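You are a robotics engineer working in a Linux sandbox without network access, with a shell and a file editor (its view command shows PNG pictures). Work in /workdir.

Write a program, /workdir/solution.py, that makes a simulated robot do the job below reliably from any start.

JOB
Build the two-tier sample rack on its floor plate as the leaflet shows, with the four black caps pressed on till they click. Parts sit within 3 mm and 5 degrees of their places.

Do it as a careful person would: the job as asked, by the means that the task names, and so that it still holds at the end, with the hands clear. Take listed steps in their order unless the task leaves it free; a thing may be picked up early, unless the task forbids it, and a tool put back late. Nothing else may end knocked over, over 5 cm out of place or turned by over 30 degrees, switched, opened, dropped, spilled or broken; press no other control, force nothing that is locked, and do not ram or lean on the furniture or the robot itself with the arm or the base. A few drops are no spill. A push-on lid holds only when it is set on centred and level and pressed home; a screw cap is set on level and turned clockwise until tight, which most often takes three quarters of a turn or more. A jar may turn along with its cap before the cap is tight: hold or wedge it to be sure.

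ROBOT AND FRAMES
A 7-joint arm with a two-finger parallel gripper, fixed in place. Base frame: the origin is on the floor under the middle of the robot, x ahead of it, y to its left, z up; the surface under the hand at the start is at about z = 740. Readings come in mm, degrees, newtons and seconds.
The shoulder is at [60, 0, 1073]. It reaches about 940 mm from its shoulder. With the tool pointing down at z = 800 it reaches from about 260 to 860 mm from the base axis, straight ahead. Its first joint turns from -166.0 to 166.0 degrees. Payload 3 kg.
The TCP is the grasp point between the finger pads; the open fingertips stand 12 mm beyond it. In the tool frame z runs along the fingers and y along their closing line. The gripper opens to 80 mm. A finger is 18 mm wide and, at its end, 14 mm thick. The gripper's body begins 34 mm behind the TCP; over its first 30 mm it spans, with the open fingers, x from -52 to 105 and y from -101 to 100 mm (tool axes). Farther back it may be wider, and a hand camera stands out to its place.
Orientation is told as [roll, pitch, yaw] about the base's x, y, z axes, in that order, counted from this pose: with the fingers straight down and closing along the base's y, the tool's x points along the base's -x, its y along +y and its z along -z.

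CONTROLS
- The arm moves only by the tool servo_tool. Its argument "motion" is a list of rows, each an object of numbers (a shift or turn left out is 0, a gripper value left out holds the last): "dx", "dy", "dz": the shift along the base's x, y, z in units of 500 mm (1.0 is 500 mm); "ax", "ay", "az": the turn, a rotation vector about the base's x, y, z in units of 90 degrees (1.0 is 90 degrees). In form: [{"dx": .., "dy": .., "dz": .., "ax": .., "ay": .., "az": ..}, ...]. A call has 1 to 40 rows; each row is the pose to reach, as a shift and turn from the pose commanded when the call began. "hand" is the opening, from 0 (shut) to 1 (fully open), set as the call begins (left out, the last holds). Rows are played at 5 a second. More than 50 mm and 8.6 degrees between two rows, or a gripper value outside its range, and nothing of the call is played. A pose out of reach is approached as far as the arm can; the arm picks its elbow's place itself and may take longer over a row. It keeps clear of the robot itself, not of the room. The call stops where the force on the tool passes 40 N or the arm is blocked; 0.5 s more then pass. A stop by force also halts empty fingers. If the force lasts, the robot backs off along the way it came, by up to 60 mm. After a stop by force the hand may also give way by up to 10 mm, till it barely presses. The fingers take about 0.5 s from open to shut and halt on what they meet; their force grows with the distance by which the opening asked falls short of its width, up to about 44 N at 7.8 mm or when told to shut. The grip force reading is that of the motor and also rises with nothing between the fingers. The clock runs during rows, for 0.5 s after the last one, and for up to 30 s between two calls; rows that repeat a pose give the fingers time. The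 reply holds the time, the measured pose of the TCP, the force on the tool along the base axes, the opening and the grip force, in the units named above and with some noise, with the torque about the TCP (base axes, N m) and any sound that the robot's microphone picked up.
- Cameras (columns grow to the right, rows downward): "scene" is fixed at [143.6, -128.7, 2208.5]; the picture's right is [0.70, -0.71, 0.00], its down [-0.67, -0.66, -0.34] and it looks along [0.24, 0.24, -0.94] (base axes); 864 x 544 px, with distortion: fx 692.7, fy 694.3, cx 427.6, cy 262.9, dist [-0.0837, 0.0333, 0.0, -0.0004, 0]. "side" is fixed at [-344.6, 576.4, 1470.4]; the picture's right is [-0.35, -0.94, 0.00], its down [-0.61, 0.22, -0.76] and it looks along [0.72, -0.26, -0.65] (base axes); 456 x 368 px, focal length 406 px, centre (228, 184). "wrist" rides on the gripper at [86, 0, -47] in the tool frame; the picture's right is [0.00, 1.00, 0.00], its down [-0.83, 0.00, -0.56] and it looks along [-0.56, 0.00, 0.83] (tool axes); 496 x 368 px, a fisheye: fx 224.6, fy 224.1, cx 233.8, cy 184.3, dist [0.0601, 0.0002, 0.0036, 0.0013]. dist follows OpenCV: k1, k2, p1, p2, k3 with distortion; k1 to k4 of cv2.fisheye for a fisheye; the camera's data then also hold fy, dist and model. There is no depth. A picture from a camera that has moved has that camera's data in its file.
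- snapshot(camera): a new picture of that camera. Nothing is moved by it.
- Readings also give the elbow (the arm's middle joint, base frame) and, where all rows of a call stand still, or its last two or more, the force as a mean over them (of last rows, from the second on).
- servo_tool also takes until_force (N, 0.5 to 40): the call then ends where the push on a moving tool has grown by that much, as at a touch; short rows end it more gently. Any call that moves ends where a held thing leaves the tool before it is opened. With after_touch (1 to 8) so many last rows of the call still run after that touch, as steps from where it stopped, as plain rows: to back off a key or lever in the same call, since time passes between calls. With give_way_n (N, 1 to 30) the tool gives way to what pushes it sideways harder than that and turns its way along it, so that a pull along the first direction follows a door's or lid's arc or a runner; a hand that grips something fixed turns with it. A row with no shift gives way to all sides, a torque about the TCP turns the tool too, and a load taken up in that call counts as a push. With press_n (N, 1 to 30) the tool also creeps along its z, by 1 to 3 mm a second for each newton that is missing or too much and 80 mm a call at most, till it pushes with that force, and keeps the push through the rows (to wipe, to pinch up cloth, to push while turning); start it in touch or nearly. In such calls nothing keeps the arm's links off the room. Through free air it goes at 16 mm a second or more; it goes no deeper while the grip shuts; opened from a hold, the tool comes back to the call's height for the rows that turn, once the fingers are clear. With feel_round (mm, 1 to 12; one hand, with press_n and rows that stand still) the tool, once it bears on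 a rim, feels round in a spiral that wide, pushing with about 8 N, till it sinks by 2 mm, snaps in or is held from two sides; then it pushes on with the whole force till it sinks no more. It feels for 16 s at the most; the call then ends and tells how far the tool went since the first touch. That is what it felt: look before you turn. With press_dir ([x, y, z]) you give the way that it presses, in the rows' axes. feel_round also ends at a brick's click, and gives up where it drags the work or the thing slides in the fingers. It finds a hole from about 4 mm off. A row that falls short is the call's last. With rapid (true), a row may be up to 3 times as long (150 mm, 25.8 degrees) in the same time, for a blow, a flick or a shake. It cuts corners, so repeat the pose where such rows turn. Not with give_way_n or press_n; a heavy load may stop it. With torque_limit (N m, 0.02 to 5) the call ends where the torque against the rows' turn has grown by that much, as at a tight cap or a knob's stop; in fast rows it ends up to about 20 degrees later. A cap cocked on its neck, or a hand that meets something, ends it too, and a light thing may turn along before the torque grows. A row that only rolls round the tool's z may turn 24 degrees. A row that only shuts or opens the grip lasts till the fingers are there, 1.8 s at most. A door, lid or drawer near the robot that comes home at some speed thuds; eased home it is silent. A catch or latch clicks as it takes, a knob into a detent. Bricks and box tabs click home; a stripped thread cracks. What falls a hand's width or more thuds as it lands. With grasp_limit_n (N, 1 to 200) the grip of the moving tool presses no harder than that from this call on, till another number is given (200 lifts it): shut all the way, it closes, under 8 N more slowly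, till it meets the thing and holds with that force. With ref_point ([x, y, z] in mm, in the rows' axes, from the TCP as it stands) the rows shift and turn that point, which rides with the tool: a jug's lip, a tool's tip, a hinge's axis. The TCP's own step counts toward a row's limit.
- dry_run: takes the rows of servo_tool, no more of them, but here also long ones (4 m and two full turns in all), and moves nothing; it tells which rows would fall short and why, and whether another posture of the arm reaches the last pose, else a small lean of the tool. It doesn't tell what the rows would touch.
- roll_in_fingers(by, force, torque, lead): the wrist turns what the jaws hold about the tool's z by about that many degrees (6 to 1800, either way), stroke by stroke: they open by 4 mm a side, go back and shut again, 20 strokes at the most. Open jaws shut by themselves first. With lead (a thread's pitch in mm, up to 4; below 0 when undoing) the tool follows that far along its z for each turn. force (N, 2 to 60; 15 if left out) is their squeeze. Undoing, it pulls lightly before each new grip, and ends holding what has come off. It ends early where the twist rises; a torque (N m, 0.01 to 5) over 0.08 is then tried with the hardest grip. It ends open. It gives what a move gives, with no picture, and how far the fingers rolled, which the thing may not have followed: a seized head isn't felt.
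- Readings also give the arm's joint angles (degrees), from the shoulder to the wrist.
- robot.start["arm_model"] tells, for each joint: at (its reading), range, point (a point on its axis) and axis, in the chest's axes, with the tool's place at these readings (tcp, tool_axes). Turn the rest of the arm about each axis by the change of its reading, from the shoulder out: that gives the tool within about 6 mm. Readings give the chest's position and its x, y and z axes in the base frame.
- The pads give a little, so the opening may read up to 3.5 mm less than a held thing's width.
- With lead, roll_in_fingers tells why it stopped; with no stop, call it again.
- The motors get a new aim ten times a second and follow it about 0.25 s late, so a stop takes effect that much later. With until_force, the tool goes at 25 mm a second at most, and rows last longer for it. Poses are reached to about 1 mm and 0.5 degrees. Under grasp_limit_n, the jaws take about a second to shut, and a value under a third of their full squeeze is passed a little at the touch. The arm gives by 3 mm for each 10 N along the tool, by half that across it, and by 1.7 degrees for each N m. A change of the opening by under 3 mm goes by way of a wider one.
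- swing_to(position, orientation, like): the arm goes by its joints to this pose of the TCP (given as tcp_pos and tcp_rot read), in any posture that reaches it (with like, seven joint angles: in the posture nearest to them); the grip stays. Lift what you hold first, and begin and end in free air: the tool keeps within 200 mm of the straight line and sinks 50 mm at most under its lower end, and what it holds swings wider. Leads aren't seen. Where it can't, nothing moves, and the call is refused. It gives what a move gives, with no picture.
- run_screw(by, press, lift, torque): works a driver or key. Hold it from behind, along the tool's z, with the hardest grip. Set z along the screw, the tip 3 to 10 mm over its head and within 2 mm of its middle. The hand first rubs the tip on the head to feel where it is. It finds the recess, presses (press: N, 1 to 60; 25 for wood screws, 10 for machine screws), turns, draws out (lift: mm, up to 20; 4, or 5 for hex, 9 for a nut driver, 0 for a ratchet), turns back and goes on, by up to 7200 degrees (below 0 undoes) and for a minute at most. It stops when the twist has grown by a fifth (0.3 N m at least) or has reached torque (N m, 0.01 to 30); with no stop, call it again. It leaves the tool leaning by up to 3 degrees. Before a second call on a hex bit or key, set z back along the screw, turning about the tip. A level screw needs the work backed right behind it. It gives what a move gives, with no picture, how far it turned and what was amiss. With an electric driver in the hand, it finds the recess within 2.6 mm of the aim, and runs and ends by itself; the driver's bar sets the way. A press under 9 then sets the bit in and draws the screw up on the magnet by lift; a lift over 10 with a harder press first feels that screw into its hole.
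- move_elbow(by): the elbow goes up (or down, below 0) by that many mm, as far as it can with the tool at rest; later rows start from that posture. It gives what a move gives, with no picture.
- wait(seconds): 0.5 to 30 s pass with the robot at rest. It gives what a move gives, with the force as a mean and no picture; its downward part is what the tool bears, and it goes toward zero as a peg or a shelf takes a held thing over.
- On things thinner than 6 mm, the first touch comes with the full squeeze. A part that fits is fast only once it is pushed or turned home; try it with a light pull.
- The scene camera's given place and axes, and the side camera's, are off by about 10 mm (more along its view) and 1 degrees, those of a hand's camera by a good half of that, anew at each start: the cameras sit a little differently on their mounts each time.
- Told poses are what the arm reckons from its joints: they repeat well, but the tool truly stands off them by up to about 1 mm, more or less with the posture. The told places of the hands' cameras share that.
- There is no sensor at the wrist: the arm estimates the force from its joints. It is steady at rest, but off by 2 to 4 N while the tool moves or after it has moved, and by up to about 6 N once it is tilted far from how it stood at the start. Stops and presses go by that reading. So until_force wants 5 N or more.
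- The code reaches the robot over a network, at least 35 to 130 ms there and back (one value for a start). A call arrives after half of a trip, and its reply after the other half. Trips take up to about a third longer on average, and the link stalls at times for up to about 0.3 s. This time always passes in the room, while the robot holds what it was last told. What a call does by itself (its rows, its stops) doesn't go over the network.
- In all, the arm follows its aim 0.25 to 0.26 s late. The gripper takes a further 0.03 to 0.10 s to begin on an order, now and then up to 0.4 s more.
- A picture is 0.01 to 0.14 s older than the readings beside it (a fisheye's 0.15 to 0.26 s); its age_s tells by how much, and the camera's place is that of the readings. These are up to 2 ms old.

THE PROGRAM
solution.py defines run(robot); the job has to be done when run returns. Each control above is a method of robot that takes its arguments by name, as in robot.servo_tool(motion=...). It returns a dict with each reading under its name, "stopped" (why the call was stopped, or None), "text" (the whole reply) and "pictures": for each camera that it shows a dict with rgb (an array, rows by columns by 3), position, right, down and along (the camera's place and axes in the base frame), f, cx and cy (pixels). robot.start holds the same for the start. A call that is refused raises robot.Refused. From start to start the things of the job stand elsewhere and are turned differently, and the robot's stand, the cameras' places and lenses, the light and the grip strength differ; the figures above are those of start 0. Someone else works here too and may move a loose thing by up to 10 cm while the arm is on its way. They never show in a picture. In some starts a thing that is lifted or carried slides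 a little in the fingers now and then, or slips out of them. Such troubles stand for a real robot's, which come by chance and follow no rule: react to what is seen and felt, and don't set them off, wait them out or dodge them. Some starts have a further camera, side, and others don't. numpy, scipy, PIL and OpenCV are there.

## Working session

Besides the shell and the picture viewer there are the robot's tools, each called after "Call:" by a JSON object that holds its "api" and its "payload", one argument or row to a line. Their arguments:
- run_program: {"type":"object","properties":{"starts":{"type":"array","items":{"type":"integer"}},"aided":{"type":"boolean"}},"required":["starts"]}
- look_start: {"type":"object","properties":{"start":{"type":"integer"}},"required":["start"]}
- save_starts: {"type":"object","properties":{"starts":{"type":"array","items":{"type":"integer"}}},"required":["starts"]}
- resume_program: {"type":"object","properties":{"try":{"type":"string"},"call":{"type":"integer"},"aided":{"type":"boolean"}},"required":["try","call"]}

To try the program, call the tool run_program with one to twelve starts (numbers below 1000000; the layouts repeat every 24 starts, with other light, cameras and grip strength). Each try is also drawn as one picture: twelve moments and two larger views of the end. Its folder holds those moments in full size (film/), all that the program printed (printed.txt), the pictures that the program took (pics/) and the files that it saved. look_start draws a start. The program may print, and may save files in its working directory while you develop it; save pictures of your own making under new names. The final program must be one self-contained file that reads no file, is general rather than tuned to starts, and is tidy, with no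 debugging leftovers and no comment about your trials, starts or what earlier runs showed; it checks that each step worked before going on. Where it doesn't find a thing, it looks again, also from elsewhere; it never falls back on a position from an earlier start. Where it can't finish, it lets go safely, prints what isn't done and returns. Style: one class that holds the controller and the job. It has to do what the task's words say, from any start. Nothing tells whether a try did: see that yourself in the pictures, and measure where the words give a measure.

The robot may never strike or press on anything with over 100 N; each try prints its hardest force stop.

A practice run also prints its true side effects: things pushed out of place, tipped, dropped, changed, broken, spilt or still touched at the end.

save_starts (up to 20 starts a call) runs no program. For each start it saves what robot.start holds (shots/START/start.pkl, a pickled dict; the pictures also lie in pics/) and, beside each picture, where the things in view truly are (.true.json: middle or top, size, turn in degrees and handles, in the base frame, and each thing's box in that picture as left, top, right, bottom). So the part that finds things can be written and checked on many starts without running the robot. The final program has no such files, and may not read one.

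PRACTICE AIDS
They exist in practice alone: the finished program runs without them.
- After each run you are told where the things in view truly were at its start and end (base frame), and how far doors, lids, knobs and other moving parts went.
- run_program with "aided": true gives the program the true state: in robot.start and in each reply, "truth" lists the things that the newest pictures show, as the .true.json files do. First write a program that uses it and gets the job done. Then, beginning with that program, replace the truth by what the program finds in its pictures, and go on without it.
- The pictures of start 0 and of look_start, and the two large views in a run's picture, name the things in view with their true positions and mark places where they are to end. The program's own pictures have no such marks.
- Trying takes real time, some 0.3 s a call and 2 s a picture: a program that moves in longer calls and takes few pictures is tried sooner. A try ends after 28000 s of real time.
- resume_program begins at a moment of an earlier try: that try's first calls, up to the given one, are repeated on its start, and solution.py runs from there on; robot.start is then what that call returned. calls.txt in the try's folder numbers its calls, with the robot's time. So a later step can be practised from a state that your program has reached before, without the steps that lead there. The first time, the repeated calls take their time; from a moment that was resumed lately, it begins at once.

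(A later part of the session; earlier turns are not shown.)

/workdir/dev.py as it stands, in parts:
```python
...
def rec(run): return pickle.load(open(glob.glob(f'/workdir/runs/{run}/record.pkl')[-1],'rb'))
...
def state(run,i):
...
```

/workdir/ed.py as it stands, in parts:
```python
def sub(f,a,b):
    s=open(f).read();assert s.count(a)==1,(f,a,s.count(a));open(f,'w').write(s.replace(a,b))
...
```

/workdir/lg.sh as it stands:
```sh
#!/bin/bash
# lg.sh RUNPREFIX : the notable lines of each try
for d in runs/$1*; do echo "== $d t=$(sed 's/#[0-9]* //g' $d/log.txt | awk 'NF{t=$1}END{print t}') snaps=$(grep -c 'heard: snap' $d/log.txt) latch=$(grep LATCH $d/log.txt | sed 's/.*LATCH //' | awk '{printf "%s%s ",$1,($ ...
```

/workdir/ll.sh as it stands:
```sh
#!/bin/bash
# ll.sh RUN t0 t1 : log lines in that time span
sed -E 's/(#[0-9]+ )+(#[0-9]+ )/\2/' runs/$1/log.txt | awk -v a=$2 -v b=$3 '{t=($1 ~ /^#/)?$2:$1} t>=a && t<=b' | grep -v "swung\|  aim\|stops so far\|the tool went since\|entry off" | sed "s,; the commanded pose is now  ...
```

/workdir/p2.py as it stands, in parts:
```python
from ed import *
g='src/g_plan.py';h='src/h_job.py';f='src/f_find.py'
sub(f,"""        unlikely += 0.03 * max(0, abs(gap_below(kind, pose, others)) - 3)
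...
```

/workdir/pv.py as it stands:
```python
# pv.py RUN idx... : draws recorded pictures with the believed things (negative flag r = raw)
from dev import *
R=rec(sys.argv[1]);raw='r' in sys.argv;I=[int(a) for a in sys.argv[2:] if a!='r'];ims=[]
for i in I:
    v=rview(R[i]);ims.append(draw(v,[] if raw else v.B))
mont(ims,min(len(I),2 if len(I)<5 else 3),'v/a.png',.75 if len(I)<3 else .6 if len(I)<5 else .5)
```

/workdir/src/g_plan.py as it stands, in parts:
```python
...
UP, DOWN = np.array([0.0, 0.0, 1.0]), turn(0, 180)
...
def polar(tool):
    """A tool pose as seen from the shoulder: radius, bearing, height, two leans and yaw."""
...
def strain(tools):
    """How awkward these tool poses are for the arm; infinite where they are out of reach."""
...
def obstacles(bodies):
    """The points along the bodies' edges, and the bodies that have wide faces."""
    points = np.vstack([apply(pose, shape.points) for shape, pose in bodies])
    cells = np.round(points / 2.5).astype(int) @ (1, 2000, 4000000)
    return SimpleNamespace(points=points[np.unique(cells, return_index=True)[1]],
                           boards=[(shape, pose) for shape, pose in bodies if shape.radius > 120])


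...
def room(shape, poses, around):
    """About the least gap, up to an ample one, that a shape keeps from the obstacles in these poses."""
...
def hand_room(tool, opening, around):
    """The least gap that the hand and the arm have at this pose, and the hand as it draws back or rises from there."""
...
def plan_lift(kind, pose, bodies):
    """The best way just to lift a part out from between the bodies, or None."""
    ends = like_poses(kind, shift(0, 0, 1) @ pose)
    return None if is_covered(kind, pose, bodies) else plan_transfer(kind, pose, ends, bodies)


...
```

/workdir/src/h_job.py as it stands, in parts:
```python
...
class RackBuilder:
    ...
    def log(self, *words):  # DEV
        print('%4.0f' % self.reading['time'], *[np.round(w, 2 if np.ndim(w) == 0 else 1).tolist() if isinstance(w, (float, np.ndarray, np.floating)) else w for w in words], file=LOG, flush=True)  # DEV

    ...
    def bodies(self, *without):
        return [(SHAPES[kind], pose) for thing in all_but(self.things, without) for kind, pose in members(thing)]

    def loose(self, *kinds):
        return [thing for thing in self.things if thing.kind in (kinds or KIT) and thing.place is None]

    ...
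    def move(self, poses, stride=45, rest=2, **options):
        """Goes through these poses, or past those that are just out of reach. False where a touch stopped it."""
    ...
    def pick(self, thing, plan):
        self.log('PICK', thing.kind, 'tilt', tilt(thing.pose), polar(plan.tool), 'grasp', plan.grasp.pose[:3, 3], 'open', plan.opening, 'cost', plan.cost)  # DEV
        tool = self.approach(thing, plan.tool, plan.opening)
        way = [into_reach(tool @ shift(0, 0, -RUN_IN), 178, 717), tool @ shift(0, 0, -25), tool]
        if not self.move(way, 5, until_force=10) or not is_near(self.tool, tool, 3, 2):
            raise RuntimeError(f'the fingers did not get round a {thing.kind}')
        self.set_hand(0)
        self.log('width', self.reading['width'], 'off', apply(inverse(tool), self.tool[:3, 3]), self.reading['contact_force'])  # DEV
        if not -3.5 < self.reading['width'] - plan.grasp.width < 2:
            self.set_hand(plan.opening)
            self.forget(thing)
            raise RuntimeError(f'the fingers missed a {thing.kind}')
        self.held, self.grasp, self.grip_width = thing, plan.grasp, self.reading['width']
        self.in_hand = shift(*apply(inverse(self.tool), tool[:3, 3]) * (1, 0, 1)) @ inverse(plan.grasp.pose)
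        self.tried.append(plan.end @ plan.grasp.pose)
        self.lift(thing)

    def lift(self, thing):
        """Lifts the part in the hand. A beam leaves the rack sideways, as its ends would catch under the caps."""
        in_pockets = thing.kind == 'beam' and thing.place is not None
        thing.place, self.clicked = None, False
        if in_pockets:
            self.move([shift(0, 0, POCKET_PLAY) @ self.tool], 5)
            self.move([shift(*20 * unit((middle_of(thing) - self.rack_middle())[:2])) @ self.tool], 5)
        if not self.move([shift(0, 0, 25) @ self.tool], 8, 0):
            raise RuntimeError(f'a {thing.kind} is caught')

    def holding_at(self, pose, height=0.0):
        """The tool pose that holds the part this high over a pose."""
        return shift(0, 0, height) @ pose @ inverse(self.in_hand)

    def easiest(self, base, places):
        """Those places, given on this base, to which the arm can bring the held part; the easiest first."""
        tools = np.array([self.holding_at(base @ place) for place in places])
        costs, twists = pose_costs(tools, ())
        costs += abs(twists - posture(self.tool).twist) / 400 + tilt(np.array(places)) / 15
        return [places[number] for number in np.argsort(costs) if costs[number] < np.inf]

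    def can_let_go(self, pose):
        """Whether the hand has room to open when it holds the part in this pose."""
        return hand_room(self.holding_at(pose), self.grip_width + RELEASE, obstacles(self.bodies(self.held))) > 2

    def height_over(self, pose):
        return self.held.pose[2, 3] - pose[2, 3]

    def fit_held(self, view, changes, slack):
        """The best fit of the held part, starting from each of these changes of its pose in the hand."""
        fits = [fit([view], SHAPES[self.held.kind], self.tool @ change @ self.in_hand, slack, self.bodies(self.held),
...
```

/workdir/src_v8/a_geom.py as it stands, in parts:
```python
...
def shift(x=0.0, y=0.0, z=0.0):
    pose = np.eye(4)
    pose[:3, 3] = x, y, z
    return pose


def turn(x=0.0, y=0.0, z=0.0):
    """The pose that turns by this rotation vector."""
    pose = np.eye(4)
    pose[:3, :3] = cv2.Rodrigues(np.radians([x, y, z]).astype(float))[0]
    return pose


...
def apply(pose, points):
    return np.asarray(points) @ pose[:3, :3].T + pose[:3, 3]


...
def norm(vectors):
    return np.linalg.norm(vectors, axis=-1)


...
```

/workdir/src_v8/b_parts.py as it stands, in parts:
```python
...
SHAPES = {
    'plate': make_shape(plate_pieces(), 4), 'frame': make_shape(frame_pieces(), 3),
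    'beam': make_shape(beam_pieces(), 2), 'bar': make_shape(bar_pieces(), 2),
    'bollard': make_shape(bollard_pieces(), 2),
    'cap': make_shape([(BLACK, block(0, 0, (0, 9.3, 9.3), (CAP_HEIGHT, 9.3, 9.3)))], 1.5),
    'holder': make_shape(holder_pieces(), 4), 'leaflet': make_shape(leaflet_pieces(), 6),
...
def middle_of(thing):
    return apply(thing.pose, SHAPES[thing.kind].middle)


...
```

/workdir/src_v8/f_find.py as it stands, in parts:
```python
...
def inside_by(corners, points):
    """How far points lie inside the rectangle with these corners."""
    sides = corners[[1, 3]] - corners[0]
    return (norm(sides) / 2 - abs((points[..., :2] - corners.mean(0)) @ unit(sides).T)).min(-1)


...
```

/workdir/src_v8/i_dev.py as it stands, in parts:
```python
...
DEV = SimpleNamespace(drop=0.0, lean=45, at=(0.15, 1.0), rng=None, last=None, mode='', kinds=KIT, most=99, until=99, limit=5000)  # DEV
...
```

```bash
cd /workdir && python3 - <<'E'
from ed import *
g='src/g_plan.py';h='src/h_job.py'
sub(h,"""            raise RuntimeError(f'a {thing.kind} is caught')
""","""            raise RuntimeError(f'a {thing.kind} is caught')

    def leave_edge(self):
        \"\"\"Brings a part that was lifted near the bench's edge in over the bench, as far as there is room.\"\"\"
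        def gain(pull):
            before, after = np.minimum(inside_by(self.bench, middle_of(self.held) + [0 * pull, pull]), 130)
            return after - before - norm(pull[:2]) / 4

        def has_room(pull):
            steps = np.array([shift(*pull * share) for share in np.linspace(0.1, 1, 10)])
            return (strain(steps[-1] @ self.tool) < np.inf
                    and room(SHAPES[self.held.kind], steps @ self.held.pose, around) > 8
                    and all(hand_room(tool, self.grip_width, around) > 8 for tool in steps[1::2] @ self.tool))

        around = obstacles(self.bodies(self.held))
        around.points = np.vstack([around.points] + [self.clutter + height * UP for height in (15, 30, 45)])
        pulls = [apply(turn(0, 0, way), (length, 0, 30)) for way in range(0, 360, 30) for length in (40, 80, 120)]
        pull = next(filter(has_room, sorted((pull for pull in pulls if gain(pull) > 20), key=gain, reverse=True)), None)
        self.log('edge', inside_by(self.bench, middle_of(self.held)), pull is not None and (pull.round().tolist(), round(gain(pull))))  # DEV
        if pull is not None and not self.move([shift(*pull) @ self.tool], 25, 0):
            raise RuntimeError('the hand was stopped on its way')
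""")
sub(h,"""        self.lift(thing)

""","""        self.lift(thing)
        self.leave_edge()

""")
E
cat > t41.py <<'E'
from dev import *
import dev
dev.LOG=sys.stdout
for run in ['038_start1013','034_start59','034_start61','037_start1006','038_start1016']:
    R=rec(run);i=next(i for i,r in enumerate(R) if r.get('clutter') is not None);del R
    b=state(run,i);b.move=lambda *a,**k:True
    for t in b.loose():
        if inside_by(b.bench,middle_of(t))>100: continue
        p=plan_lift(t.kind,t.pose,b.bodies(t))
        if not p: print(t.kind,'no lift');continue
        keep=t.pose;t.pose=shift(0,0,25)@t.pose;b.held=t;b.grip_width=p.grasp.width;T=shift(0,0,25)@p.tool
        b.reading={'time':0,'tcp_pos':T[:3,3],'tcp_rot':Rotation.from_matrix((T@DOWN)[:3,:3]).as_euler('xyz',degrees=True)}
        t0=time.time();print(t.kind,polar(T).round(),end=' ');b.leave_edge();t.pose=keep
        if time.time()-t0>.4: print('   took',time.time()-t0)
E
python3 t41.py
```

```text
beam [365.  20. 780.   0.   0. 100.]    0 edge 55.97 ([69.0, 40.0, 30.0], 54)
beam [364.  54. 780.  -0.   0.  82.]    0 edge 89.53 ([35.0, 20.0, 30.0], 29)
bar [546.  -9. 779.   0.   0. -29.]    0 edge 48.11 ([69.0, 40.0, 30.0], 57)
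cap [349.  69. 786.  -0.  -0.   5.]    0 edge 48.98 ([69.0, 40.0, 30.0], 57)
frame [437.  81. 854.  -0.  -0.  71.]    0 edge 36.35 ([104.0, 60.0, 30.0], 64)
beam [381.  54. 780.  -0.   0.  82.]    0 edge 53.3 ([69.0, 40.0, 30.0], 57)
bar [444.   8. 779.  -0.  -0. 118.]    0 edge 30.35 ([104.0, 60.0, 30.0], 70)
bollard [355.  63. 799.   0.   0.  -5.]    0 edge 14.93 ([120.0, 0.0, 30.0], 55)
cap [612.  99. 786.   0.  -0.  48.]    0 edge 33.91 ([40.0, 69.0, 30.0], 57)
beam [435.  23. 780.  -0.   0. 112.]    0 edge 79.39 ([80.0, 0.0, 30.0], 31)
beam [410.  61. 783.  -0.   0.  72.]    0 edge 69.47 ([80.0, 0.0, 30.0], 37)
beam [371.  63. 780.  -0.   0.  72.]    0 edge 27.09 ([104.0, 60.0, 30.0], 73)
bollard [493.  83. 799.   0.  -0.  52.]    0 edge 63.76 ([69.0, 40.0, 30.0], 46)
cap [468.  76. 792. -14.  -6. -68.]    0 edge 74.07 False
cap [429.  80. 789.   0.   0. -55.]    0 edge 23.64 ([80.0, 0.0, 30.0], 37)
cap [620.  92. 786.   0.  -0.  88.]    0 edge 99.46 ([35.0, 20.0, 30.0], 21)
beam [472.  82. 780.  -0.   0.  37.]    0 edge 54.02 ([80.0, 0.0, 30.0], 37)
beam [361.  30. 780.   0.   0. 102.]    0 edge 20.98 ([104.0, 60.0, 30.0], 79)
bollard [428.  61. 799.   0.  -0. -27.]    0 edge 85.7 False
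cap [410.  68. 786.   0.   0.  99.]    0 edge 50.91 ([35.0, 20.0, 30.0], 29)
cap [359.  49. 786.   0.   0.  70.]    0 edge 31.25 ([120.0, 0.0, 30.0], 55)
beam [685. -67. 780.   0.   0. -43.]    0 edge 68.27 ([80.0, 0.0, 30.0], 42)
beam [315. -31. 780.  -0.  -0. 120.]    0 edge 67.54 ([80.0, 0.0, 30.0], 42)
bollard [319. -44. 799.   0.   0.  52.]    0 edge 24.02 ([120.0, 0.0, 30.0], 76)
cap [350.  44. 786.   0.   0. -31.]    0 edge 48.71 ([35.0, 20.0, 30.0], 25)
cap [307.  39. 786.   0.  -0. -63.]    0 edge 36.42 ([40.0, 0.0, 30.0], 30)
```

```bash
cd /workdir && cat src/i_dev.py build.sh; awk '$2>718 && $2<730' runs/038_start1014/calls.txt; ./build.sh dev 'DEV.until=4'
```

```text
import pickle, sys, traceback  # DEV
LOG = open('log.txt', 'w') if 'dev' not in sys.modules else sys.stdout  # DEV
RECORD = []  # DEV
DEV = SimpleNamespace(drop=0.0, lean=45, at=(0.15, 1.0), rng=None, last=None, mode='', kinds=KIT, most=99, until=99, limit=5000)  # DEV
def dev_setup(): pass  # DEV
def dev_reading(self):  # DEV
    usual = ('time', 'tcp_', 'contact_', 'torque', 'width', 'finger_', 'joint', 'elbow', 'chest', 'mean', 'truth')  # DEV
    for line in self.reading['text'].split('\n'):  # DEV
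        if 'heard' in line or not line.startswith(usual) and 'changed by as much' not in line: self.log('  >>', line[:230], self.reading['tcp_pos'], self.reading['width'])  # DEV
def dev_picture(self, picture, shot):  # DEV
    if 'heard' in shot.get('text', ''): self.log('  >> in shot', shot['text'][:200])  # DEV
    RECORD.append(dict(picture={**picture, 'rgb': cv2.imencode('.png', picture['rgb'])[1]}, mount=self.mount, tool=self.tool, width=self.reading['width'], time=self.reading['time'], bench=self.bench, clutter=self.clutter, tone=self.lens.bench, held=[t is self.held for t in self.things], things=[(t.kind, t.pose, t.place) for t in self.things], truth=shot.get('truth'), more=[(t.latches, list(t.caps)) for t in self.things]))  # DEV
    print('#%d' % (len(RECORD) - 1), end=' ', file=LOG)  # DEV
def dev_drop(self, way):  # DEV
    DEV.rng = DEV.rng or np.random.default_rng(int(abs(self.mount[0, 3]) * 1e4) + int(self.robot.start['pictures']['wrist']['rgb'].sum()))  # DEV
    if not self.held or self.held.kind not in DEV.kinds or DEV.last == len(self.open_places()) or DEV.most <= 0 or norm(way[-1][:2, 3] - self.plate.pose[:2, 3]) > 150: return  # DEV
    DEV.last = len(self.open_places())  # DEV
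    if DEV.rng.random() > DEV.drop: return  # DEV
    DEV.most -= 1  # DEV
    way = spaced(self.tool, way, 10); k = int(DEV.rng.uniform(*DEV.at) * len(way))  # DEV
    self.move(way[:max(k, 1)], rest=0); self.log('INJECTED DROP', self.held.kind, apply(inverse(self.plate.pose), self.tool[:3, 3]))  # DEV
    leans = [nudge(self.tool, np.r_[0, 0, 65, unit(DEV.rng.normal(size=2)) * DEV.lean, 0], self.tool[:3, 3]) for _ in range(30)]  # DEV
    self.move([shift(0, 0, 65) @ self.tool] + [p for p in leans if strain(p) < 2.2][:1], rest=0)  # DEV
    self.servo([(0, 0, 0, 0, 0, 0)] * 2, hand=float(self.grip_width + 25) / 80); self.set_hand(0)  # DEV
def dev_save(): pickle.dump(RECORD, open('record.pkl', 'wb'))  # DEV
#!/bin/bash
# build.sh -> dev build; build.sh final -> strips DEV lines
cd /workdir; cat src/*.py > solution.py
if [ "$1" = final ]; then python3 - <<'P'
import re
s=''.join(l for l in open('solution.py') if not l.rstrip().endswith('# DEV'))
s=s.replace('      RackBuilder(robot).build()','    RackBuilder(robot).build()')
s=re.sub(r'\n{4,}','\n\n\n',s);s=re.sub(r'\n\n\n(    \S)',r'\n\n\1',s).rstrip()+'\n'
open('solution.py','w').write(s)
P
fi
if [ "$1" = dev ]; then printf '%s\n' "$2" >> solution.py; fi
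python3 -m py_compile solution.py && wc -l solution.py
364 718.5 s servo_tool
365 720.6 s servo_tool
366 722.2 s servo_tool
367 722.3 s snapshot
368 729.4 s servo_tool
2153 solution.py
```

Call:
{"api": "resume_program", "payload": {
  "try": "038_start1014",
  "call": 367
}}

```text
start 1014: the program ran to its end; ended at 1136 s after 213 calls; force stops 0; side effects: none; picture: runs/039_start1014/film.png
truly, at the start (base frame, mm): rack floor plate middle [512.0, 299.0, 756.0], turned -49.0 degrees; end frame middle [422.0, 472.0, 815.0], turned -45.0 degrees; end frame middle [388.0, 561.0, 811.0], turned -42.0 degrees; rack beam middle [291.0, 250.0, 751.0], turned -46.0 degrees; rack beam middle [513.0, -3.0, 751.0], turned -43.0 degrees; deck bar middle [763.0, 229.0, 748.0], turned -16.0 degrees; deck bar middle [870.0, -106.0, 748.0], turned -125.0 degrees; deck bar middle [830.0, 191.0, 748.0], turned -53.0 degrees; end frame middle [332.0, 562.0, 816.0], turned -44.0 degrees; end frame middle [292.0, 689.0, 800.0], turned -71.0 degrees; rack beam middle [344.0, 136.0, 751.0], turned 135.0 degrees; rack beam middle [484.0, 131.0, 751.0], turned -49.0 degrees; deck bar middle [892.0, 26.0, 748.0], turned -110.0 degrees; deck bar middle [731.0, 100.0, 748.0], turned -99.0 degrees; deck bar middle [704.0, -45.0, 748.0], turned -7.0 degrees; guard bollard middle [214.0, 371.0, 763.0], turned 126.0 degrees
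truly, at the end (base frame, mm): rack floor plate middle [512.0, 299.0, 756.0], turned -49.0 degrees; end frame middle [587.0, 229.0, 811.0], turned 132.0 degrees; end frame middle [450.0, 384.0, 811.0], turned -49.0 degrees; rack beam middle [129.0, 635.0, 751.0], turned -30.0 degrees; rack beam middle [513.0, -3.0, 751.0], turned -43.0 degrees; deck bar middle [763.0, 229.0, 748.0], turned -16.0 degrees; deck bar middle [870.0, -106.0, 748.0], turned -125.0 degrees; deck bar middle [830.0, 191.0, 748.0], turned -53.0 degrees; end frame middle [333.0, 559.0, 815.0], turned -44.0 degrees; end frame middle [292.0, 689.0, 800.0], turned -71.0 degrees; rack beam middle [556.0, 340.0, 830.0], turned 132.0 degrees; rack beam middle [484.0, 131.0, 751.0], turned -49.0 degrees; deck bar middle [892.0, 26.0, 748.0], turned -110.0 degrees; deck bar middle [731.0, 100.0, 748.0], turned -99.0 degrees; deck bar middle [704.0, -45.0, 748.0], turned -7.0 degrees; guard bollard middle [386.0, 336.0, 774.0], turned -36.0 degrees
Not done: 4 x beam, 6 x bar, 2 x frame, 4 x cap
```

```bash
cd /workdir && N=70 ./ll.sh 039_start1014 700 1140 | grep -v "rest \|crept\|rack by\|hold "
```

```text
#15  774 mount [2.6,0.4,5.5] [-0.0,0.0,0.2] plate [511,299,740] -48 q 0.76
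 774 found frame [467,447,763] 90 rack 89
 774 missing {}
 774 aside frame 2 [623,34,740] 0.0
 774 PICK frame tilt 0.0 [547,45,840,0.0,0.0,-3.7] grasp [0.0,0.0,89] open 30 cost 0.05
 813 width 11 off [0.3,0.0,-0.5] [2.0,-0.8,-0.3]
 814 edge 270 False
#17  819 in hand by [-0.0,0.4,-0.8] [0.0,0.2,0.1] q 0.82
 824 set down at 0.59 [0.9,-1.0,-0.7] tilt 0.0 [563,3.4,829,-0.0,-0.3,-3.2]
#18  829 refit frame None [623,34,740] by 0.31 q 0.74
 848 found frame [468,446,763] 90 rack 88
 848 missing {}
 848 aside frame None [195,347,748] 90
 848 PICK frame tilt 90 [619,49,772,-0.0,-0.0,172] grasp [9.0,12,23] open 32 cost 9.62
#24  864 refit frame None [468,446,763] by 0.12 q 0.81
 870 width 13 off [-0.2,0.2,0.0] [0.6,-1.9,0.0]
 871 edge 330 False
#25  876 in hand by [0.0,-0.2,-1.2] [-0.4,-0.5,-0.3] q 0.74
 885 set down at 1.52 [0.5,-0.4,-2.8] tilt 90 [372,64,758,-0.8,0.2,24]
#30  907 missing {}
 907 aside frame None [228,408,740] 0.0
 907 PICK frame tilt 90 [349,58,759,25,15,120] grasp [10,50,46] open 35 cost 4.8
#31  913 refit frame None [194,348,748] by 1.23 q 0.81
 919 width 17 off [0.1,0.2,-0.1] [2.6,0.4,0.4]
 920 edge 106 False
#32  925 in hand by [0.8,0.1,-0.8] [0.2,-0.1,0.3] q 0.86
 934 set down at 0.37 [0.7,0.1,-1.5] tilt 0.0 [394,70,785,-59,10,80]
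#33  938 refit frame None [228,408,740] by 0.86 q 0.77
 938 PICK cap tilt 0.0 [539,85,761,0.0,-0.0,52] grasp [0.0,0.0,21] open 37 cost 0.26
#34  945 refit cap None [102,537,740] by 0.69 q 0.96
 951 width 18 off [-0.5,0.8,0.7] [1.1,1.3,-1.0]
 953 edge 132 False
#35  955 in hand by [-0.0,0.3,0.3] [-0.0,-0.0,0.0] q 0.62
 955 refit frame None [328,564,755] by 0.72 q 0.91
 963 rail 0.73 [2.0,0.2,4.0]
#36  966 in hand by [0.0,-0.0,-1.0] [0.0,0.0,-0.0] q 0.55
 966 refit frame None [327,564,755] by 0.31 q 0.9
 971 seat [-0.1,0.0,7.2] [1.3,1.2,0.8]
 980 LATCH 1.2 False [327,564,755]
#37  984 in hand by [0.0,0.1,0.1] [-0.0,0.0,0.0] q 0.68
 984 refit frame None [288,695,740] by 0.81 q 0.96
 992 rail 0.92 [0.1,-1.0,2.2]
#38  994 in hand by [0.0,0.0,-0.9] [-0.0,0.0,0.0] q 0.61
 994 refit frame None [288,695,740] by 0.21 q 0.94
1000 seat [-0.5,0.2,6.8] [2.5,0.1,-0.2]
1010 LATCH 1.3 False [288,695,740]
#39 1017 in hand by [0.0,0.0,-0.2] [-0.0,0.0,-0.0] q 0.66
1023 set down at 0.95 [1.6,-0.2,1.1] tilt 0.0 [557,88,761,-0.2,-0.0,32]
#40 1028 refit cap None [78,556,740] by 0.98 q 0.97
1029 PICK frame tilt 0.0 [564,3.5,829,0.0,-0.0,-3.4] grasp [0.0,0.0,89] open 30 cost 0.05
#41 1041 refit frame None [623,34,740] by 0.7 q 0.8
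1047 width 11 off [0.2,0.2,0.7] [0.8,-0.4,1.5]
1048 edge 140 False
#42 1052 in hand by [0.0,0.3,0.4] [-0.0,0.7,0.4] q 0.63
1059 seat [0.4,0.3,0.0] [2.6,-2.8,-2.1]
1059 centre [-0.5,-0.3] q 0.7
1062 centred [-0.5,-0.5,-0.8] [2.2,-2.3,-4.9]
```

```bash
cd /workdir && cp -r src src_v9 && ./build.sh dev "DEV.drop=0.45; DEV.at=(0.03,0.7); DEV.most=6; DEV.limit=2600; DEV.lean=30"
```

```text
2153 solution.py
```

Call:
{"api": "run_program", "payload": {
  "starts": [1017,1018,1019,1020,1021,1022],
  "aided": true
}}

```text
start 1017: the program ran to its end; ended at 1866 s after 943 calls; force stops 0; side effects: sr frame3 was dropped, not set down; sr frame0 was dropped, not set down; sr beam1 was dropped, not set down; sr frame2 was dropped, not set down; sr guard0 was dropped, not set down; picture: runs/040_start1017/film.png
truly, at the start (base frame, mm): rack floor plate middle [504.0, 399.0, 756.0], turned -51.0 degrees; end frame middle [391.0, 719.0, 808.0], turned 166.0 degrees; end frame middle [361.0, 799.0, 808.0], turned -54.0 degrees; rack beam middle [279.0, 419.0, 751.0], turned -35.0 degrees; rack beam middle [508.0, 177.0, 751.0], turned -39.0 degrees; deck bar middle [771.0, 319.0, 748.0], turned -116.0 degrees; deck bar middle [874.0, 191.0, 748.0], turned -71.0 degrees; deck bar middle [696.0, 265.0, 748.0], turned 10.0 degrees; end frame middle [155.0, 756.0, 800.0], turned -89.0 degrees; end frame middle [26.0, 649.0, 800.0], turned -164.0 degrees; rack beam middle [275.0, 342.0, 751.0], turned -49.0 degrees; rack beam middle [550.0, 45.0, 751.0], turned -35.0 degrees; deck bar middle [620.0, 177.0, 748.0], turned -125.0 degrees; deck bar middle [812.0, -2.0, 748.0], turned -141.0 degrees; deck bar middle [736.0, 121.0, 748.0], turned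 -76.0 degrees; guard bollard middle [381.0, 321.0, 763.0], turned -164.0 degrees
truly, at the end (base frame, mm): rack floor plate middle [504.0, 399.0, 756.0], turned -51.0 degrees; end frame middle [576.0, 325.0, 811.0], turned 129.0 degrees; end frame middle [447.0, 486.0, 811.0], turned -51.0 degrees; rack beam middle [551.0, 437.0, 830.0], turned -51.0 degrees; rack beam middle [550.0, 437.0, 930.0], turned -51.0 degrees; deck bar middle [547.0, 360.0, 831.0], turned -51.0 degrees; deck bar middle [548.0, 361.0, 931.0], turned -51.0 degrees; deck bar middle [511.0, 407.0, 831.0], turned -52.0 degrees; end frame middle [447.0, 486.0, 911.0], turned -51.0 degrees; end frame middle [576.0, 325.0, 911.0], turned 128.0 degrees; rack beam middle [472.0, 374.0, 830.0], turned -52.0 degrees; rack beam middle [473.0, 374.0, 930.0], turned -51.0 degrees; deck bar middle [475.0, 452.0, 831.0], turned -51.0 degrees; deck bar middle [511.0, 405.0, 931.0], turned -52.0 degrees; deck bar middle [476.0, 451.0, 931.0], turned -51.0 degrees; guard bollard middle [518.0, 270.0, 774.0], turned 104.0 degrees
Setback: a bollard slipped out of the fingers.
Setback: a bollard slipped out of the fingers.
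Setback: a frame slipped out of the fingers.
Setback: a beam slipped out of the fingers.
Setback: a frame slipped out of the fingers.
Setback: a frame slipped out of the fingers.
The rack is built.

start 1018: the program crashed; ended at 2450 s after 1136 calls; force stops 0; side effects: sr bar5 is still touched; sr beam3 was dropped, not set down; sr frame3 was dropped, not set down; sr bar0 was dropped, not set down; sr frame1 was dropped, not set down; sr beam2 was dropped, not set down; picture: runs/040_start1018/film.png
truly, at the start (base frame, mm): rack floor plate middle [493.0, -195.0, 756.0], turned -92.0 degrees; end frame middle [442.0, 83.0, 808.0], turned -93.0 degrees; end frame middle [625.0, 113.0, 800.0], turned 18.0 degrees; rack beam middle [332.0, -52.0, 751.0], turned -84.0 degrees; rack beam middle [380.0, -278.0, 751.0], turned -91.0 degrees; deck bar middle [641.0, -264.0, 748.0], turned -13.0 degrees; deck bar middle [602.0, -595.0, 748.0], turned -52.0 degrees; deck bar middle [429.0, -517.0, 748.0], turned -95.0 degrees; end frame middle [447.0, 317.0, 800.0], turned 106.0 degrees; end frame middle [480.0, 197.0, 815.0], turned -113.0 degrees; rack beam middle [276.0, 20.0, 751.0], turned -96.0 degrees; rack beam middle [264.0, -282.0, 751.0], turned -83.0 degrees; deck bar middle [398.0, -442.0, 748.0], turned -91.0 degrees; deck bar middle [455.0, -651.0, 748.0], turned 165.0 degrees; deck bar middle [467.0, -395.0, 748.0], turned 95.0 degrees; guard bollard middle [255.0, 239.0, 763.0], turned 9.0 degrees
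truly, at the end (base frame, mm): rack floor plate middle [493.0, -195.0, 756.0], turned -92.0 degrees; end frame middle [506.0, -92.0, 811.0], turned -92.0 degrees; end frame middle [500.0, -299.0, 811.0], turned 88.0 degrees; rack beam middle [554.0, -197.0, 830.0], turned -92.0 degrees; rack beam middle [453.0, -193.0, 930.0], turned -92.0 degrees; deck bar middle [501.0, -253.0, 831.0], turned 88.0 degrees; deck bar middle [659.0, -531.0, 748.0], turned -56.0 degrees; deck bar middle [504.0, -136.0, 831.0], turned -91.0 degrees; end frame middle [500.0, -298.0, 911.0], turned 88.0 degrees; end frame middle [506.0, -91.0, 911.0], turned -92.0 degrees; rack beam middle [554.0, -196.0, 930.0], turned 88.0 degrees; rack beam middle [453.0, -194.0, 830.0], turned -92.0 degrees; deck bar middle [503.0, -195.0, 831.0], turned -92.0 degrees; deck bar middle [455.0, -651.0, 748.0], turned 165.0 degrees; deck bar middle [504.0, -195.0, 1257.0], turned -91.0 degrees; guard bollard middle [426.0, -83.0, 774.0], turned -47.0 degrees
Setback: a frame slipped out of the fingers.
Setback: a bar slipped out of the fingers.
Setback: a frame slipped out of the fingers.
Setback: a frame slipped out of the fingers.
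Setback: a beam slipped out of the fingers.
Setback: a beam slipped out of the fingers.
Setback: a bar slipped out of the fingers.
Setback: a bar slipped out of the fingers.
Setback: a frame slipped out of the fingers.
Setback: a pose was out of reach.
Setback: a beam slipped out of the fingers.
Setback: a bar did not go home.
Setback: a bar did not go home.
Setback: list index out of range.
Setback: list index out of range.
Setback: list index out of range.
Setback: list index out of range.
Setback: list index out of range.
Setback: list index out of range.
Setback: list index out of range.
Setback: list index out of range.
Setback: list index out of range.
Setback: list index out of range.
Setback: list index out of range.
Setback: list index out of range.
Setback: list index out of range.
Traceback (most recent call last):
  File "solution.py", line 2123, in run
    RackBuilder(robot).build()
    ~~~~~~~~~~~~~~~~~~~~~~~~^^
  File "solution.py", line 2115, in build
    self.clear_hand()
    ~~~~~~~~~~~~~~~^^
  File "solution.py", line 2067, in clear_hand
    self.set_down(next(filter(self.can_let_go, poses), poses[0]))
                                                       ~~~~~^^^
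IndexError: list index out of range

start 1019: the program ran to its end; ended at 1896 s after 901 calls; force stops 0; side effects: sr guard1 was dropped, not set down; sr beam3 was dropped, not set down; sr bar4 was dropped, not set down; sr bar0 was dropped, not set down; picture: runs/040_start1019/film.png
truly, at the start (base frame, mm): rack floor plate middle [481.0, 406.0, 756.0], turned 124.0 degrees; end frame middle [294.0, 508.0, 760.0], turned 90.0 degrees; end frame middle [80.0, 728.0, 800.0], turned -173.0 degrees; rack beam middle [297.0, 369.0, 751.0], turned -47.0 degrees; rack beam middle [459.0, 223.0, 751.0], turned -42.0 degrees; deck bar middle [500.0, 61.0, 748.0], turned 36.0 degrees; deck bar middle [725.0, 244.0, 748.0], turned -131.0 degrees; deck bar middle [700.0, 408.0, 748.0], turned 43.0 degrees; end frame middle [227.0, 702.0, 815.0], turned 103.0 degrees; end frame middle [132.0, 437.0, 800.0], turned 62.0 degrees; rack beam middle [298.0, 295.0, 751.0], turned -44.0 degrees; rack beam middle [632.0, 30.0, 751.0], turned -36.0 degrees; deck bar middle [861.0, 153.0, 748.0], turned 24.0 degrees; deck bar middle [722.0, 112.0, 748.0], turned -54.0 degrees; deck bar middle [763.0, 52.0, 748.0], turned 115.0 degrees; guard bollard middle [223.0, 315.0, 763.0], turned 30.0 degrees
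truly, at the end (base frame, mm): rack floor plate middle [481.0, 406.0, 756.0], turned 124.0 degrees; end frame middle [530.0, 315.0, 811.0], turned 125.0 degrees; end frame middle [414.0, 486.0, 811.0], turned -56.0 degrees; rack beam middle [514.0, 429.0, 830.0], turned -56.0 degrees; rack beam middle [432.0, 373.0, 930.0], turned 124.0 degrees; deck bar middle [505.0, 354.0, 931.0], turned -55.0 degrees; deck bar middle [473.0, 400.0, 831.0], turned -55.0 degrees; deck bar middle [440.0, 448.0, 831.0], turned 125.0 degrees; end frame middle [530.0, 315.0, 911.0], turned 124.0 degrees; end frame middle [415.0, 486.0, 911.0], turned -56.0 degrees; rack beam middle [432.0, 373.0, 830.0], turned -56.0 degrees; rack beam middle [514.0, 429.0, 930.0], turned 124.0 degrees; deck bar middle [441.0, 448.0, 931.0], turned 124.0 degrees; deck bar middle [473.0, 401.0, 931.0], turned -56.0 degrees; deck bar middle [504.0, 353.0, 831.0], turned 124.0 degrees; guard bollard middle [600.0, 355.0, 774.0], turned 19.0 degrees
Setback: a bollard slipped out of the fingers.
Setback: a frame slipped out of the fingers.
Setback: a bar slipped out of the fingers.
Setback: a bar slipped out of the fingers.
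Setback: a beam slipped out of the fingers.
Setback: a bar slipped out of the fingers.
Setback: the fingers missed a cap.
The rack is built.

start 1020: the program ran to its end; ended at 1969 s after 961 calls; force stops 0; side effects: sr frame1 was dropped, not set down; sr beam1 was dropped, not set down; sr bar0 was dropped, not set down; sr guard0 was dropped, not set down; picture: runs/040_start1020/film.png
truly, at the start (base frame, mm): rack floor plate middle [570.0, -212.0, 756.0], turned 89.0 degrees; end frame middle [610.0, 15.0, 808.0], turned 86.0 degrees; end frame middle [680.0, 166.0, 800.0], turned 11.0 degrees; rack beam middle [411.0, -108.0, 751.0], turned -102.0 degrees; rack beam middle [435.0, -345.0, 751.0], turned -102.0 degrees; deck bar middle [611.0, -397.0, 748.0], turned -85.0 degrees; deck bar middle [665.0, -598.0, 748.0], turned -10.0 degrees; deck bar middle [551.0, -596.0, 748.0], turned -123.0 degrees; end frame middle [550.0, 111.0, 815.0], turned -104.0 degrees; end frame middle [554.0, 191.0, 815.0], turned 78.0 degrees; rack beam middle [332.0, -23.0, 751.0], turned -77.0 degrees; rack beam middle [310.0, -247.0, 751.0], turned -86.0 degrees; deck bar middle [545.0, -476.0, 748.0], turned -68.0 degrees; deck bar middle [403.0, -481.0, 748.0], turned -96.0 degrees; deck bar middle [464.0, -757.0, 748.0], turned 17.0 degrees; guard bollard middle [436.0, 178.0, 763.0], turned 159.0 degrees
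truly, at the end (base frame, mm): rack floor plate middle [570.0, -212.0, 756.0], turned 89.0 degrees; end frame middle [558.0, -315.0, 811.0], turned 89.0 degrees; end frame middle [562.0, -108.0, 811.0], turned -91.0 degrees; rack beam middle [510.0, -210.0, 830.0], turned -91.0 degrees; rack beam middle [610.0, -213.0, 930.0], turned -92.0 degrees; deck bar middle [562.0, -154.0, 831.0], turned -91.0 degrees; deck bar middle [559.0, -270.0, 931.0], turned -91.0 degrees; deck bar middle [559.0, -270.0, 831.0], turned -91.0 degrees; end frame middle [562.0, -109.0, 911.0], turned -91.0 degrees; end frame middle [558.0, -315.0, 911.0], turned 89.0 degrees; rack beam middle [510.0, -211.0, 930.0], turned -91.0 degrees; rack beam middle [610.0, -212.0, 830.0], turned -91.0 degrees; deck bar middle [561.0, -212.0, 831.0], turned -91.0 degrees; deck bar middle [559.0, -213.0, 931.0], turned -91.0 degrees; deck bar middle [560.0, -155.0, 931.0], turned 89.0 degrees; guard bollard middle [642.0, -103.0, 774.0], turned -109.0 degrees
Setback: a bollard slipped out of the fingers.
Setback: the fingers missed a bar.
Setback: a frame slipped out of the fingers.
Setback: a beam slipped out of the fingers.
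Setback: a bar slipped out of the fingers.
Setback: a bar slipped out of the fingers.
Setback: a frame slipped out of the fingers.
The rack is built.

start 1021: the program ran to its end; ended at 1486 s after 777 calls; force stops 0; side effects: sr beam1 was dropped, not set down; sr bar4 was dropped, not set down; sr bar2 was dropped, not set down; sr guard0 was dropped, not set down; picture: runs/040_start1021/film.png
truly, at the start (base frame, mm): rack floor plate middle [523.0, 382.0, 756.0], turned -45.0 degrees; end frame middle [275.0, 477.0, 800.0], turned -97.0 degrees; end frame middle [493.0, 618.0, 800.0], turned 46.0 degrees; rack beam middle [240.0, 317.0, 751.0], turned 135.0 degrees; rack beam middle [473.0, 250.0, 751.0], turned 134.0 degrees; deck bar middle [707.0, 238.0, 748.0], turned 27.0 degrees; deck bar middle [809.0, 258.0, 748.0], turned -146.0 degrees; deck bar middle [857.0, -28.0, 748.0], turned 127.0 degrees; end frame middle [358.0, 610.0, 815.0], turned -150.0 degrees; end frame middle [186.0, 665.0, 800.0], turned -168.0 degrees; rack beam middle [275.0, 342.0, 751.0], turned -48.0 degrees; rack beam middle [475.0, 153.0, 751.0], turned 134.0 degrees; deck bar middle [894.0, 112.0, 748.0], turned -91.0 degrees; deck bar middle [636.0, 88.0, 748.0], turned -132.0 degrees; deck bar middle [796.0, 69.0, 748.0], turned -119.0 degrees; guard bollard middle [356.0, 378.0, 763.0], turned 114.0 degrees
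truly, at the end (base frame, mm): rack floor plate middle [523.0, 382.0, 756.0], turned -45.0 degrees; end frame middle [604.0, 316.0, 811.0], turned 135.0 degrees; end frame middle [457.0, 461.0, 811.0], turned -45.0 degrees; rack beam middle [496.0, 353.0, 930.0], turned 135.0 degrees; rack beam middle [495.0, 353.0, 830.0], turned 135.0 degrees; deck bar middle [530.0, 387.0, 831.0], turned -45.0 degrees; deck bar middle [489.0, 430.0, 931.0], turned -44.0 degrees; deck bar middle [530.0, 388.0, 931.0], turned 136.0 degrees; end frame middle [457.0, 462.0, 911.0], turned -45.0 degrees; end frame middle [604.0, 316.0, 911.0], turned 135.0 degrees; rack beam middle [566.0, 424.0, 930.0], turned -45.0 degrees; rack beam middle [566.0, 425.0, 830.0], turned 135.0 degrees; deck bar middle [571.0, 347.0, 931.0], turned -44.0 degrees; deck bar middle [572.0, 349.0, 831.0], turned -44.0 degrees; deck bar middle [489.0, 429.0, 831.0], turned -44.0 degrees; guard bollard middle [552.0, 255.0, 774.0], turned -89.0 degrees
Setback: a bollard slipped out of the fingers.
Setback: a bollard slipped out of the fingers.
Setback: a bollard slipped out of the fingers.
Setback: a beam slipped out of the fingers.
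Setback: a bar slipped out of the fingers.
Setback: a bar slipped out of the fingers.
Setback: a bar slipped out of the fingers.
Setback: a bar slipped out of the fingers.
The rack is built.

start 1022: the program ran to its end; ended at 2117 s after 984 calls; force stops 0; side effects: sr bar2 was dropped, not set down; sr beam0 was dropped, not set down; sr frame2 was dropped, not set down; sr frame3 was dropped, not set down; sr bar0 was dropped, not set down; sr beam3 was dropped, not set down; picture: runs/040_start1022/film.png
truly, at the start (base frame, mm): rack floor plate middle [519.0, 394.0, 756.0], turned -47.0 degrees; end frame middle [423.0, 626.0, 808.0], turned -19.0 degrees; end frame middle [198.0, 726.0, 800.0], turned -66.0 degrees; rack beam middle [358.0, 345.0, 751.0], turned -24.0 degrees; rack beam middle [571.0, -18.0, 751.0], turned 133.0 degrees; deck bar middle [699.0, 145.0, 748.0], turned 152.0 degrees; deck bar middle [644.0, 464.0, 748.0], turned 37.0 degrees; deck bar middle [483.0, 214.0, 748.0], turned -107.0 degrees; end frame middle [308.0, 631.0, 815.0], turned -40.0 degrees; end frame middle [261.0, 671.0, 815.0], turned -40.0 degrees; rack beam middle [283.0, 282.0, 751.0], turned 143.0 degrees; rack beam middle [466.0, 135.0, 751.0], turned -47.0 degrees; deck bar middle [782.0, -12.0, 748.0], turned -102.0 degrees; deck bar middle [617.0, 39.0, 748.0], turned 40.0 degrees; deck bar middle [753.0, 91.0, 748.0], turned 128.0 degrees; guard bollard middle [168.0, 391.0, 763.0], turned 179.0 degrees
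truly, at the end (base frame, mm): rack floor plate middle [519.0, 394.0, 756.0], turned -47.0 degrees; end frame middle [456.0, 476.0, 811.0], turned -47.0 degrees; end frame middle [597.0, 324.0, 811.0], turned 133.0 degrees; rack beam middle [490.0, 366.0, 930.0], turned -47.0 degrees; rack beam middle [490.0, 367.0, 830.0], turned 133.0 degrees; deck bar middle [487.0, 443.0, 831.0], turned 133.0 degrees; deck bar middle [565.0, 358.0, 831.0], turned -47.0 degrees; deck bar middle [527.0, 400.0, 831.0], turned 133.0 degrees; end frame middle [457.0, 476.0, 911.0], turned -47.0 degrees; end frame middle [596.0, 324.0, 911.0], turned 133.0 degrees; rack beam middle [562.0, 434.0, 830.0], turned 133.0 degrees; rack beam middle [564.0, 433.0, 930.0], turned 132.0 degrees; deck bar middle [487.0, 443.0, 931.0], turned -47.0 degrees; deck bar middle [566.0, 358.0, 931.0], turned 132.0 degrees; deck bar middle [527.0, 400.0, 931.0], turned 133.0 degrees; guard bollard middle [393.0, 427.0, 774.0], turned 161.0 degrees
Setback: a beam slipped out of the fingers.
Setback: a beam slipped out of the fingers.
Setback: a bar slipped out of the fingers.
Setback: a bar slipped out of the fingers.
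Setback: a frame slipped out of the fingers.
Setback: a frame slipped out of the fingers.
Setback: a bar slipped out of the fingers.
Setback: a bar slipped out of the fingers.
The rack is built.
```

```bash
cd /workdir && N=80 W=130 ./lg.sh 040_start1018 | grep -v "BUG" | tail -52; grep -n "did not go home" runs/040_start1018/log.txt | cut -c1-100
```

```text
 636 aside bar None [716, 188, 740] 0.0
 657 TROUBLE a bar slipped out of the fingers 
 676 found bar [532, -359, 740] 0.0 rack 53
 676 DRAG bar [593, -37, 768, 0.0, -0.0, 0.0] [584, -39, 768, 0.0, -0.0, 2.3]
 739 aside bar None [652, 333, 740] 0.0
 814 INJECTED DROP frame [245, 91, 149]
 819 TROUBLE a frame slipped out of the fingers 
#98  841 found frame [297, -376, 762] 90 rack 123
 872 found frame [297, -377, 762] 90 rack 124
 872 found beam [240, -284, 746] 90 rack 221
 872 aside frame None [763, 120, 748] 90
 960 aside frame None [562, -495, 740] 0.0
 997 aside beam None [738, 167, 839] 90
1047 aside beam None [733, 157, 740] 0.0
1098 TROUBLE a frame slipped out of the fingers 
#134 1124 found frame [563, -496, 740] 0.0 rack 193
1218 INJECTED DROP beam [-331, 214, 221]
1223 TROUBLE a beam slipped out of the fingers 
#146 1243 found beam [667, 109, 746] 90 rack 219
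1243 aside beam None [744, 158, 746] 90
1284 TROUBLE a beam slipped out of the fingers 
#153 1302 found beam [745, 160, 746] 90 rack 303
1302 aside beam None [557, -509, 839] 90
1355 aside beam None [733, 158, 740] 0.0
1487 INJECTED DROP bar [153, 95, 160]
1491 TROUBLE a bar slipped out of the fingers 
1509 found bar [654, -356, 756] 180 rack 116
1509 aside bar None [713, 196, 796] 90
1563 found bar [709, 204, 740] 0.0 rack 328
1619 TROUBLE a bar slipped out of the fingers 
#192 1638 missing {'bar': 1}
1673 missing {'bar': 1}
#207 1731 found bar [588, 351, 740] 0.0 rack 439
1789 INJECTED DROP frame [-376, -14, 224]
1793 TROUBLE a frame slipped out of the fingers 
#216 1810 found frame [524, 155, 777] 90 rack 187
1810 aside frame None [390, -482, 740] 0.0
1934   >> out of reach, approached as far as the arm can: row 3 (row 3: the arm would meet the robot's body; short by 7.0 mm and 0
1939 TROUBLE a pose was out of reach 
1994 INJECTED DROP beam [-184, -130, 198]
1998 TROUBLE a beam slipped out of the fingers 
#237 2027 found beam [317, 41, 746] 90 rack 180
2027 aside beam None [429, -470, 839] 90
2086 aside beam None [429, -482, 740] 0.0
2158 aside beam None [508, -483, 740] 0.0
#260 2247 FAR DOWN 0.3 0.54 0.86
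2284 felt [-0.6, -0.1, 8.8] [-5.5, -0.9, 7.8]
2312 felt [-0.1, -0.2, 8.8] [-0.4, -1.1, 5.3]
2315 TROUBLE a bar did not go home 
2401 felt [0.1, 1.2, 13] [-5.5, -1.2, 8.1]
2429 felt [0.9, 1.1, 14] [-5.6, -1.9, 7.8]
2431 TROUBLE a bar did not go home 
608:2315 TROUBLE a bar did not go home 
643:2431 TROUBLE a bar did not go home 
```

```bash
cd /workdir && N=90 ./ll.sh 040_start1018 2185 2445 | grep -v "rest \|crept"; python3 pv.py 040_start1018 258 260 261 262 264 266
```

```text
#253 2188 in hand by [-0.5,0.3,-0.1] [0.0,-0.2,-0.0] q 0.97
2194 set down at 0.47 [-3.0,0.0,0.1] tilt 0.0 [724,-51,755,0.1,0.3,-38]
#254 2199 refit beam None [508,-483,740] by 0.21 q 0.89
2199 PICK beam tilt 0.0 [674,-48,755,0.0,0.0,-41] grasp [20,0.0,15] open 30 cost 0.24
#255 2201 refit beam None [508,-482,740] by 0.65 q 0.85
2207 width 11 off [-0.5,-0.4,0.6] [-4.0,0.3,0.4]
2208 edge 288 False
#256 2212 in hand by [-0.0,0.2,-0.8] [0.0,-0.6,0.1] q 0.94
2212 rack by [1.3,0.1,0.0] 0.1 q 0.77
#257 2213 in hand by [0.0,-0.0,0.1] [-0.0,0.2,-0.0] q 0.94
2213 rack by [-0.0,0.0,0.0] -0.0 q 0.75
2221 seat [0.5,0.2,0.6] [-3.7,-0.8,0.4]
2221 centre [-0.9,0.8] q 0.4
#258 2226 rack by [0.2,-0.1,0.0] 0.16 q 0.69
2226 PLACED beam [0.1,-0.2,0.0] [0.0,-0.0,0.0] q 0.78
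2226 PICK bar tilt 0.0 [634,33,754,-0.0,0.0,45] grasp [-0.0,-0.0,14] open 44 cost 0.15
#259 2235 refit bar None [590,358,740] by 7.22 q 0.58
2242 width 25 off [0.0,-0.3,-0.3] [-3.8,-0.3,0.5]
2243 edge 141 False
#260 2247 FAR DOWN 0.3 0.54 0.86
2247 in hand by [-0.0,-0.5,7.3] [0.0,-0.0,-0.4] q 0.54
2247 hold 0.58 0.58 0.28
2247 rack by [-0.3,0.0,0.0] 0.07 q 0.63
#261 2249 in hand by [0.0,-0.1,0.4] [0.0,-0.0,-0.0] q 0.52
2249 hold 0.55 0.55 0.66
2249 rack by [-0.1,0.0,0.0] -0.04 q 0.63
2255 seat [0.1,0.5,9.6] [-4.0,0.9,0.7]
2257 pushed [0.4,0.6,9.4] [-4.7,0.4,0.4]
#262 2259 in hand by [-0.0,-0.1,0.2] [-0.0,-0.0,0.0] q 0.52
2259 hold 0.51 0.51 0.08
2259 rack by [0.0,0.5,0.0] 0.03 q 0.64
2265 seat [0.6,0.6,9.1] [-4.7,-1.2,1.3]
2267 pushed [-0.3,0.3,9.1] [-4.9,-1.4,0.7]
2284 felt [-0.6,-0.1,8.8] [-5.5,-0.9,7.8]
#263 2286 in hand by [-0.0,-0.1,0.3] [0.0,-0.0,-0.1] q 0.53
2286 hold 0.55 0.55 0.56
2286 rack by [-0.3,0.5,0.0] -0.34 q 0.64
#264 2288 in hand by [-0.0,-0.0,-0.2] [-0.0,-0.0,-0.0] q 0.5
2288 hold 0.51 0.51 0.26
2288 rack by [-0.3,-0.0,0.0] 0.01 q 0.66
2294 seat [0.1,-0.2,8.9] [-3.5,-1.0,2.5]
2296 pushed [0.4,0.0,8.9] [-4.2,-1.5,2.4]
2312 felt [-0.1,-0.2,8.8] [-0.4,-1.1,5.3]
2315 TROUBLE a bar did not go home 
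#265 2321 in hand by [-0.0,-0.1,-1.9] [-0.0,0.0,0.0] q 0.24
2326 set down at -4.26 [-2.7,-2.1,-0.9] tilt 0.0 [601,-55,758,-0.0,-0.1,25]
#266 2331 refit bar None [399,-498,740] by 2.97 q 0.54
#271 2347 rack by [0.5,-0.4,0.0] 0.06 q 0.77
2347 missing {}
2347 PICK bar tilt 0.0 [616,-55,754,-0.0,0.0,24] grasp [-0.0,15,14] open 44 cost 0.51
#272 2357 refit bar None [401,-498,740] by 1.78 q 0.58
2363 width 25 off [-0.6,0.4,0.6] [-3.3,-1.4,1.5]
2364 edge 181 False
#273 2367 in hand by [-0.0,-0.0,-0.6] [0.0,0.0,-0.1] q 0.46
2367 hold 0.7 0.7 1.83
2367 rack by [0.0,0.4,0.0] 0.03 q 0.66
2373 seat [0.0,0.3,14] [-4.1,-0.8,1.4]
2375 pushed [0.3,0.3,14] [-5.1,-0.8,1.8]
#274 2377 in hand by [-0.0,0.0,-0.1] [0.0,0.0,0.0] q 0.44
2377 hold 0.65 0.65 1.84
2377 rack by [0.2,-0.2,0.0] 0.09 q 0.64
2382 seat [0.2,-0.1,14] [-4.9,-1.0,2.6]
2384 pushed [0.6,0.0,14] [-5.0,-0.6,1.9]
2401 felt [0.1,1.2,13] [-5.5,-1.2,8.1]
#275 2403 in hand by [0.0,0.2,-0.5] [-0.0,-0.0,0.2] q 0.4
2403 hold 0.68 0.68 1.38
2403 rack by [-0.6,-0.2,0.0] 0.05 q 0.61
#276 2404 in hand by [0.0,-0.1,0.2] [-0.0,-0.0,-0.0] q 0.47
2404 hold 0.59 0.6 9.37
2404 rack by [-0.5,-0.0,0.0] -0.06 q 0.63
2410 seat [0.5,-0.3,14] [-3.8,-0.8,2.0]
2412 pushed [0.5,-0.1,14] [-4.4,-1.7,1.5]
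2429 felt [0.9,1.1,14] [-5.6,-1.9,7.8]
2431 TROUBLE a bar did not go home 
2432 TROUBLE list index out of range BUG Traceback (most recent call last):
2433 TROUBLE list index out of range BUG Traceback (most recent call last):
2435 TROUBLE list index out of range BUG Traceback (most recent call last):
2436 TROUBLE list index out of range BUG Traceback (most recent call last):
2437 TROUBLE list index out of range BUG Traceback (most recent call last):
2439 TROUBLE list index out of range BUG Traceback (most recent call last):
2440 TROUBLE list index out of range BUG Traceback (most recent call last):
2442 TROUBLE list index out of range BUG Traceback (most recent call last):
2443 TROUBLE list index out of range BUG Traceback (most recent call last):
2444 TROUBLE list index out of range BUG Traceback (most recent call last):
```

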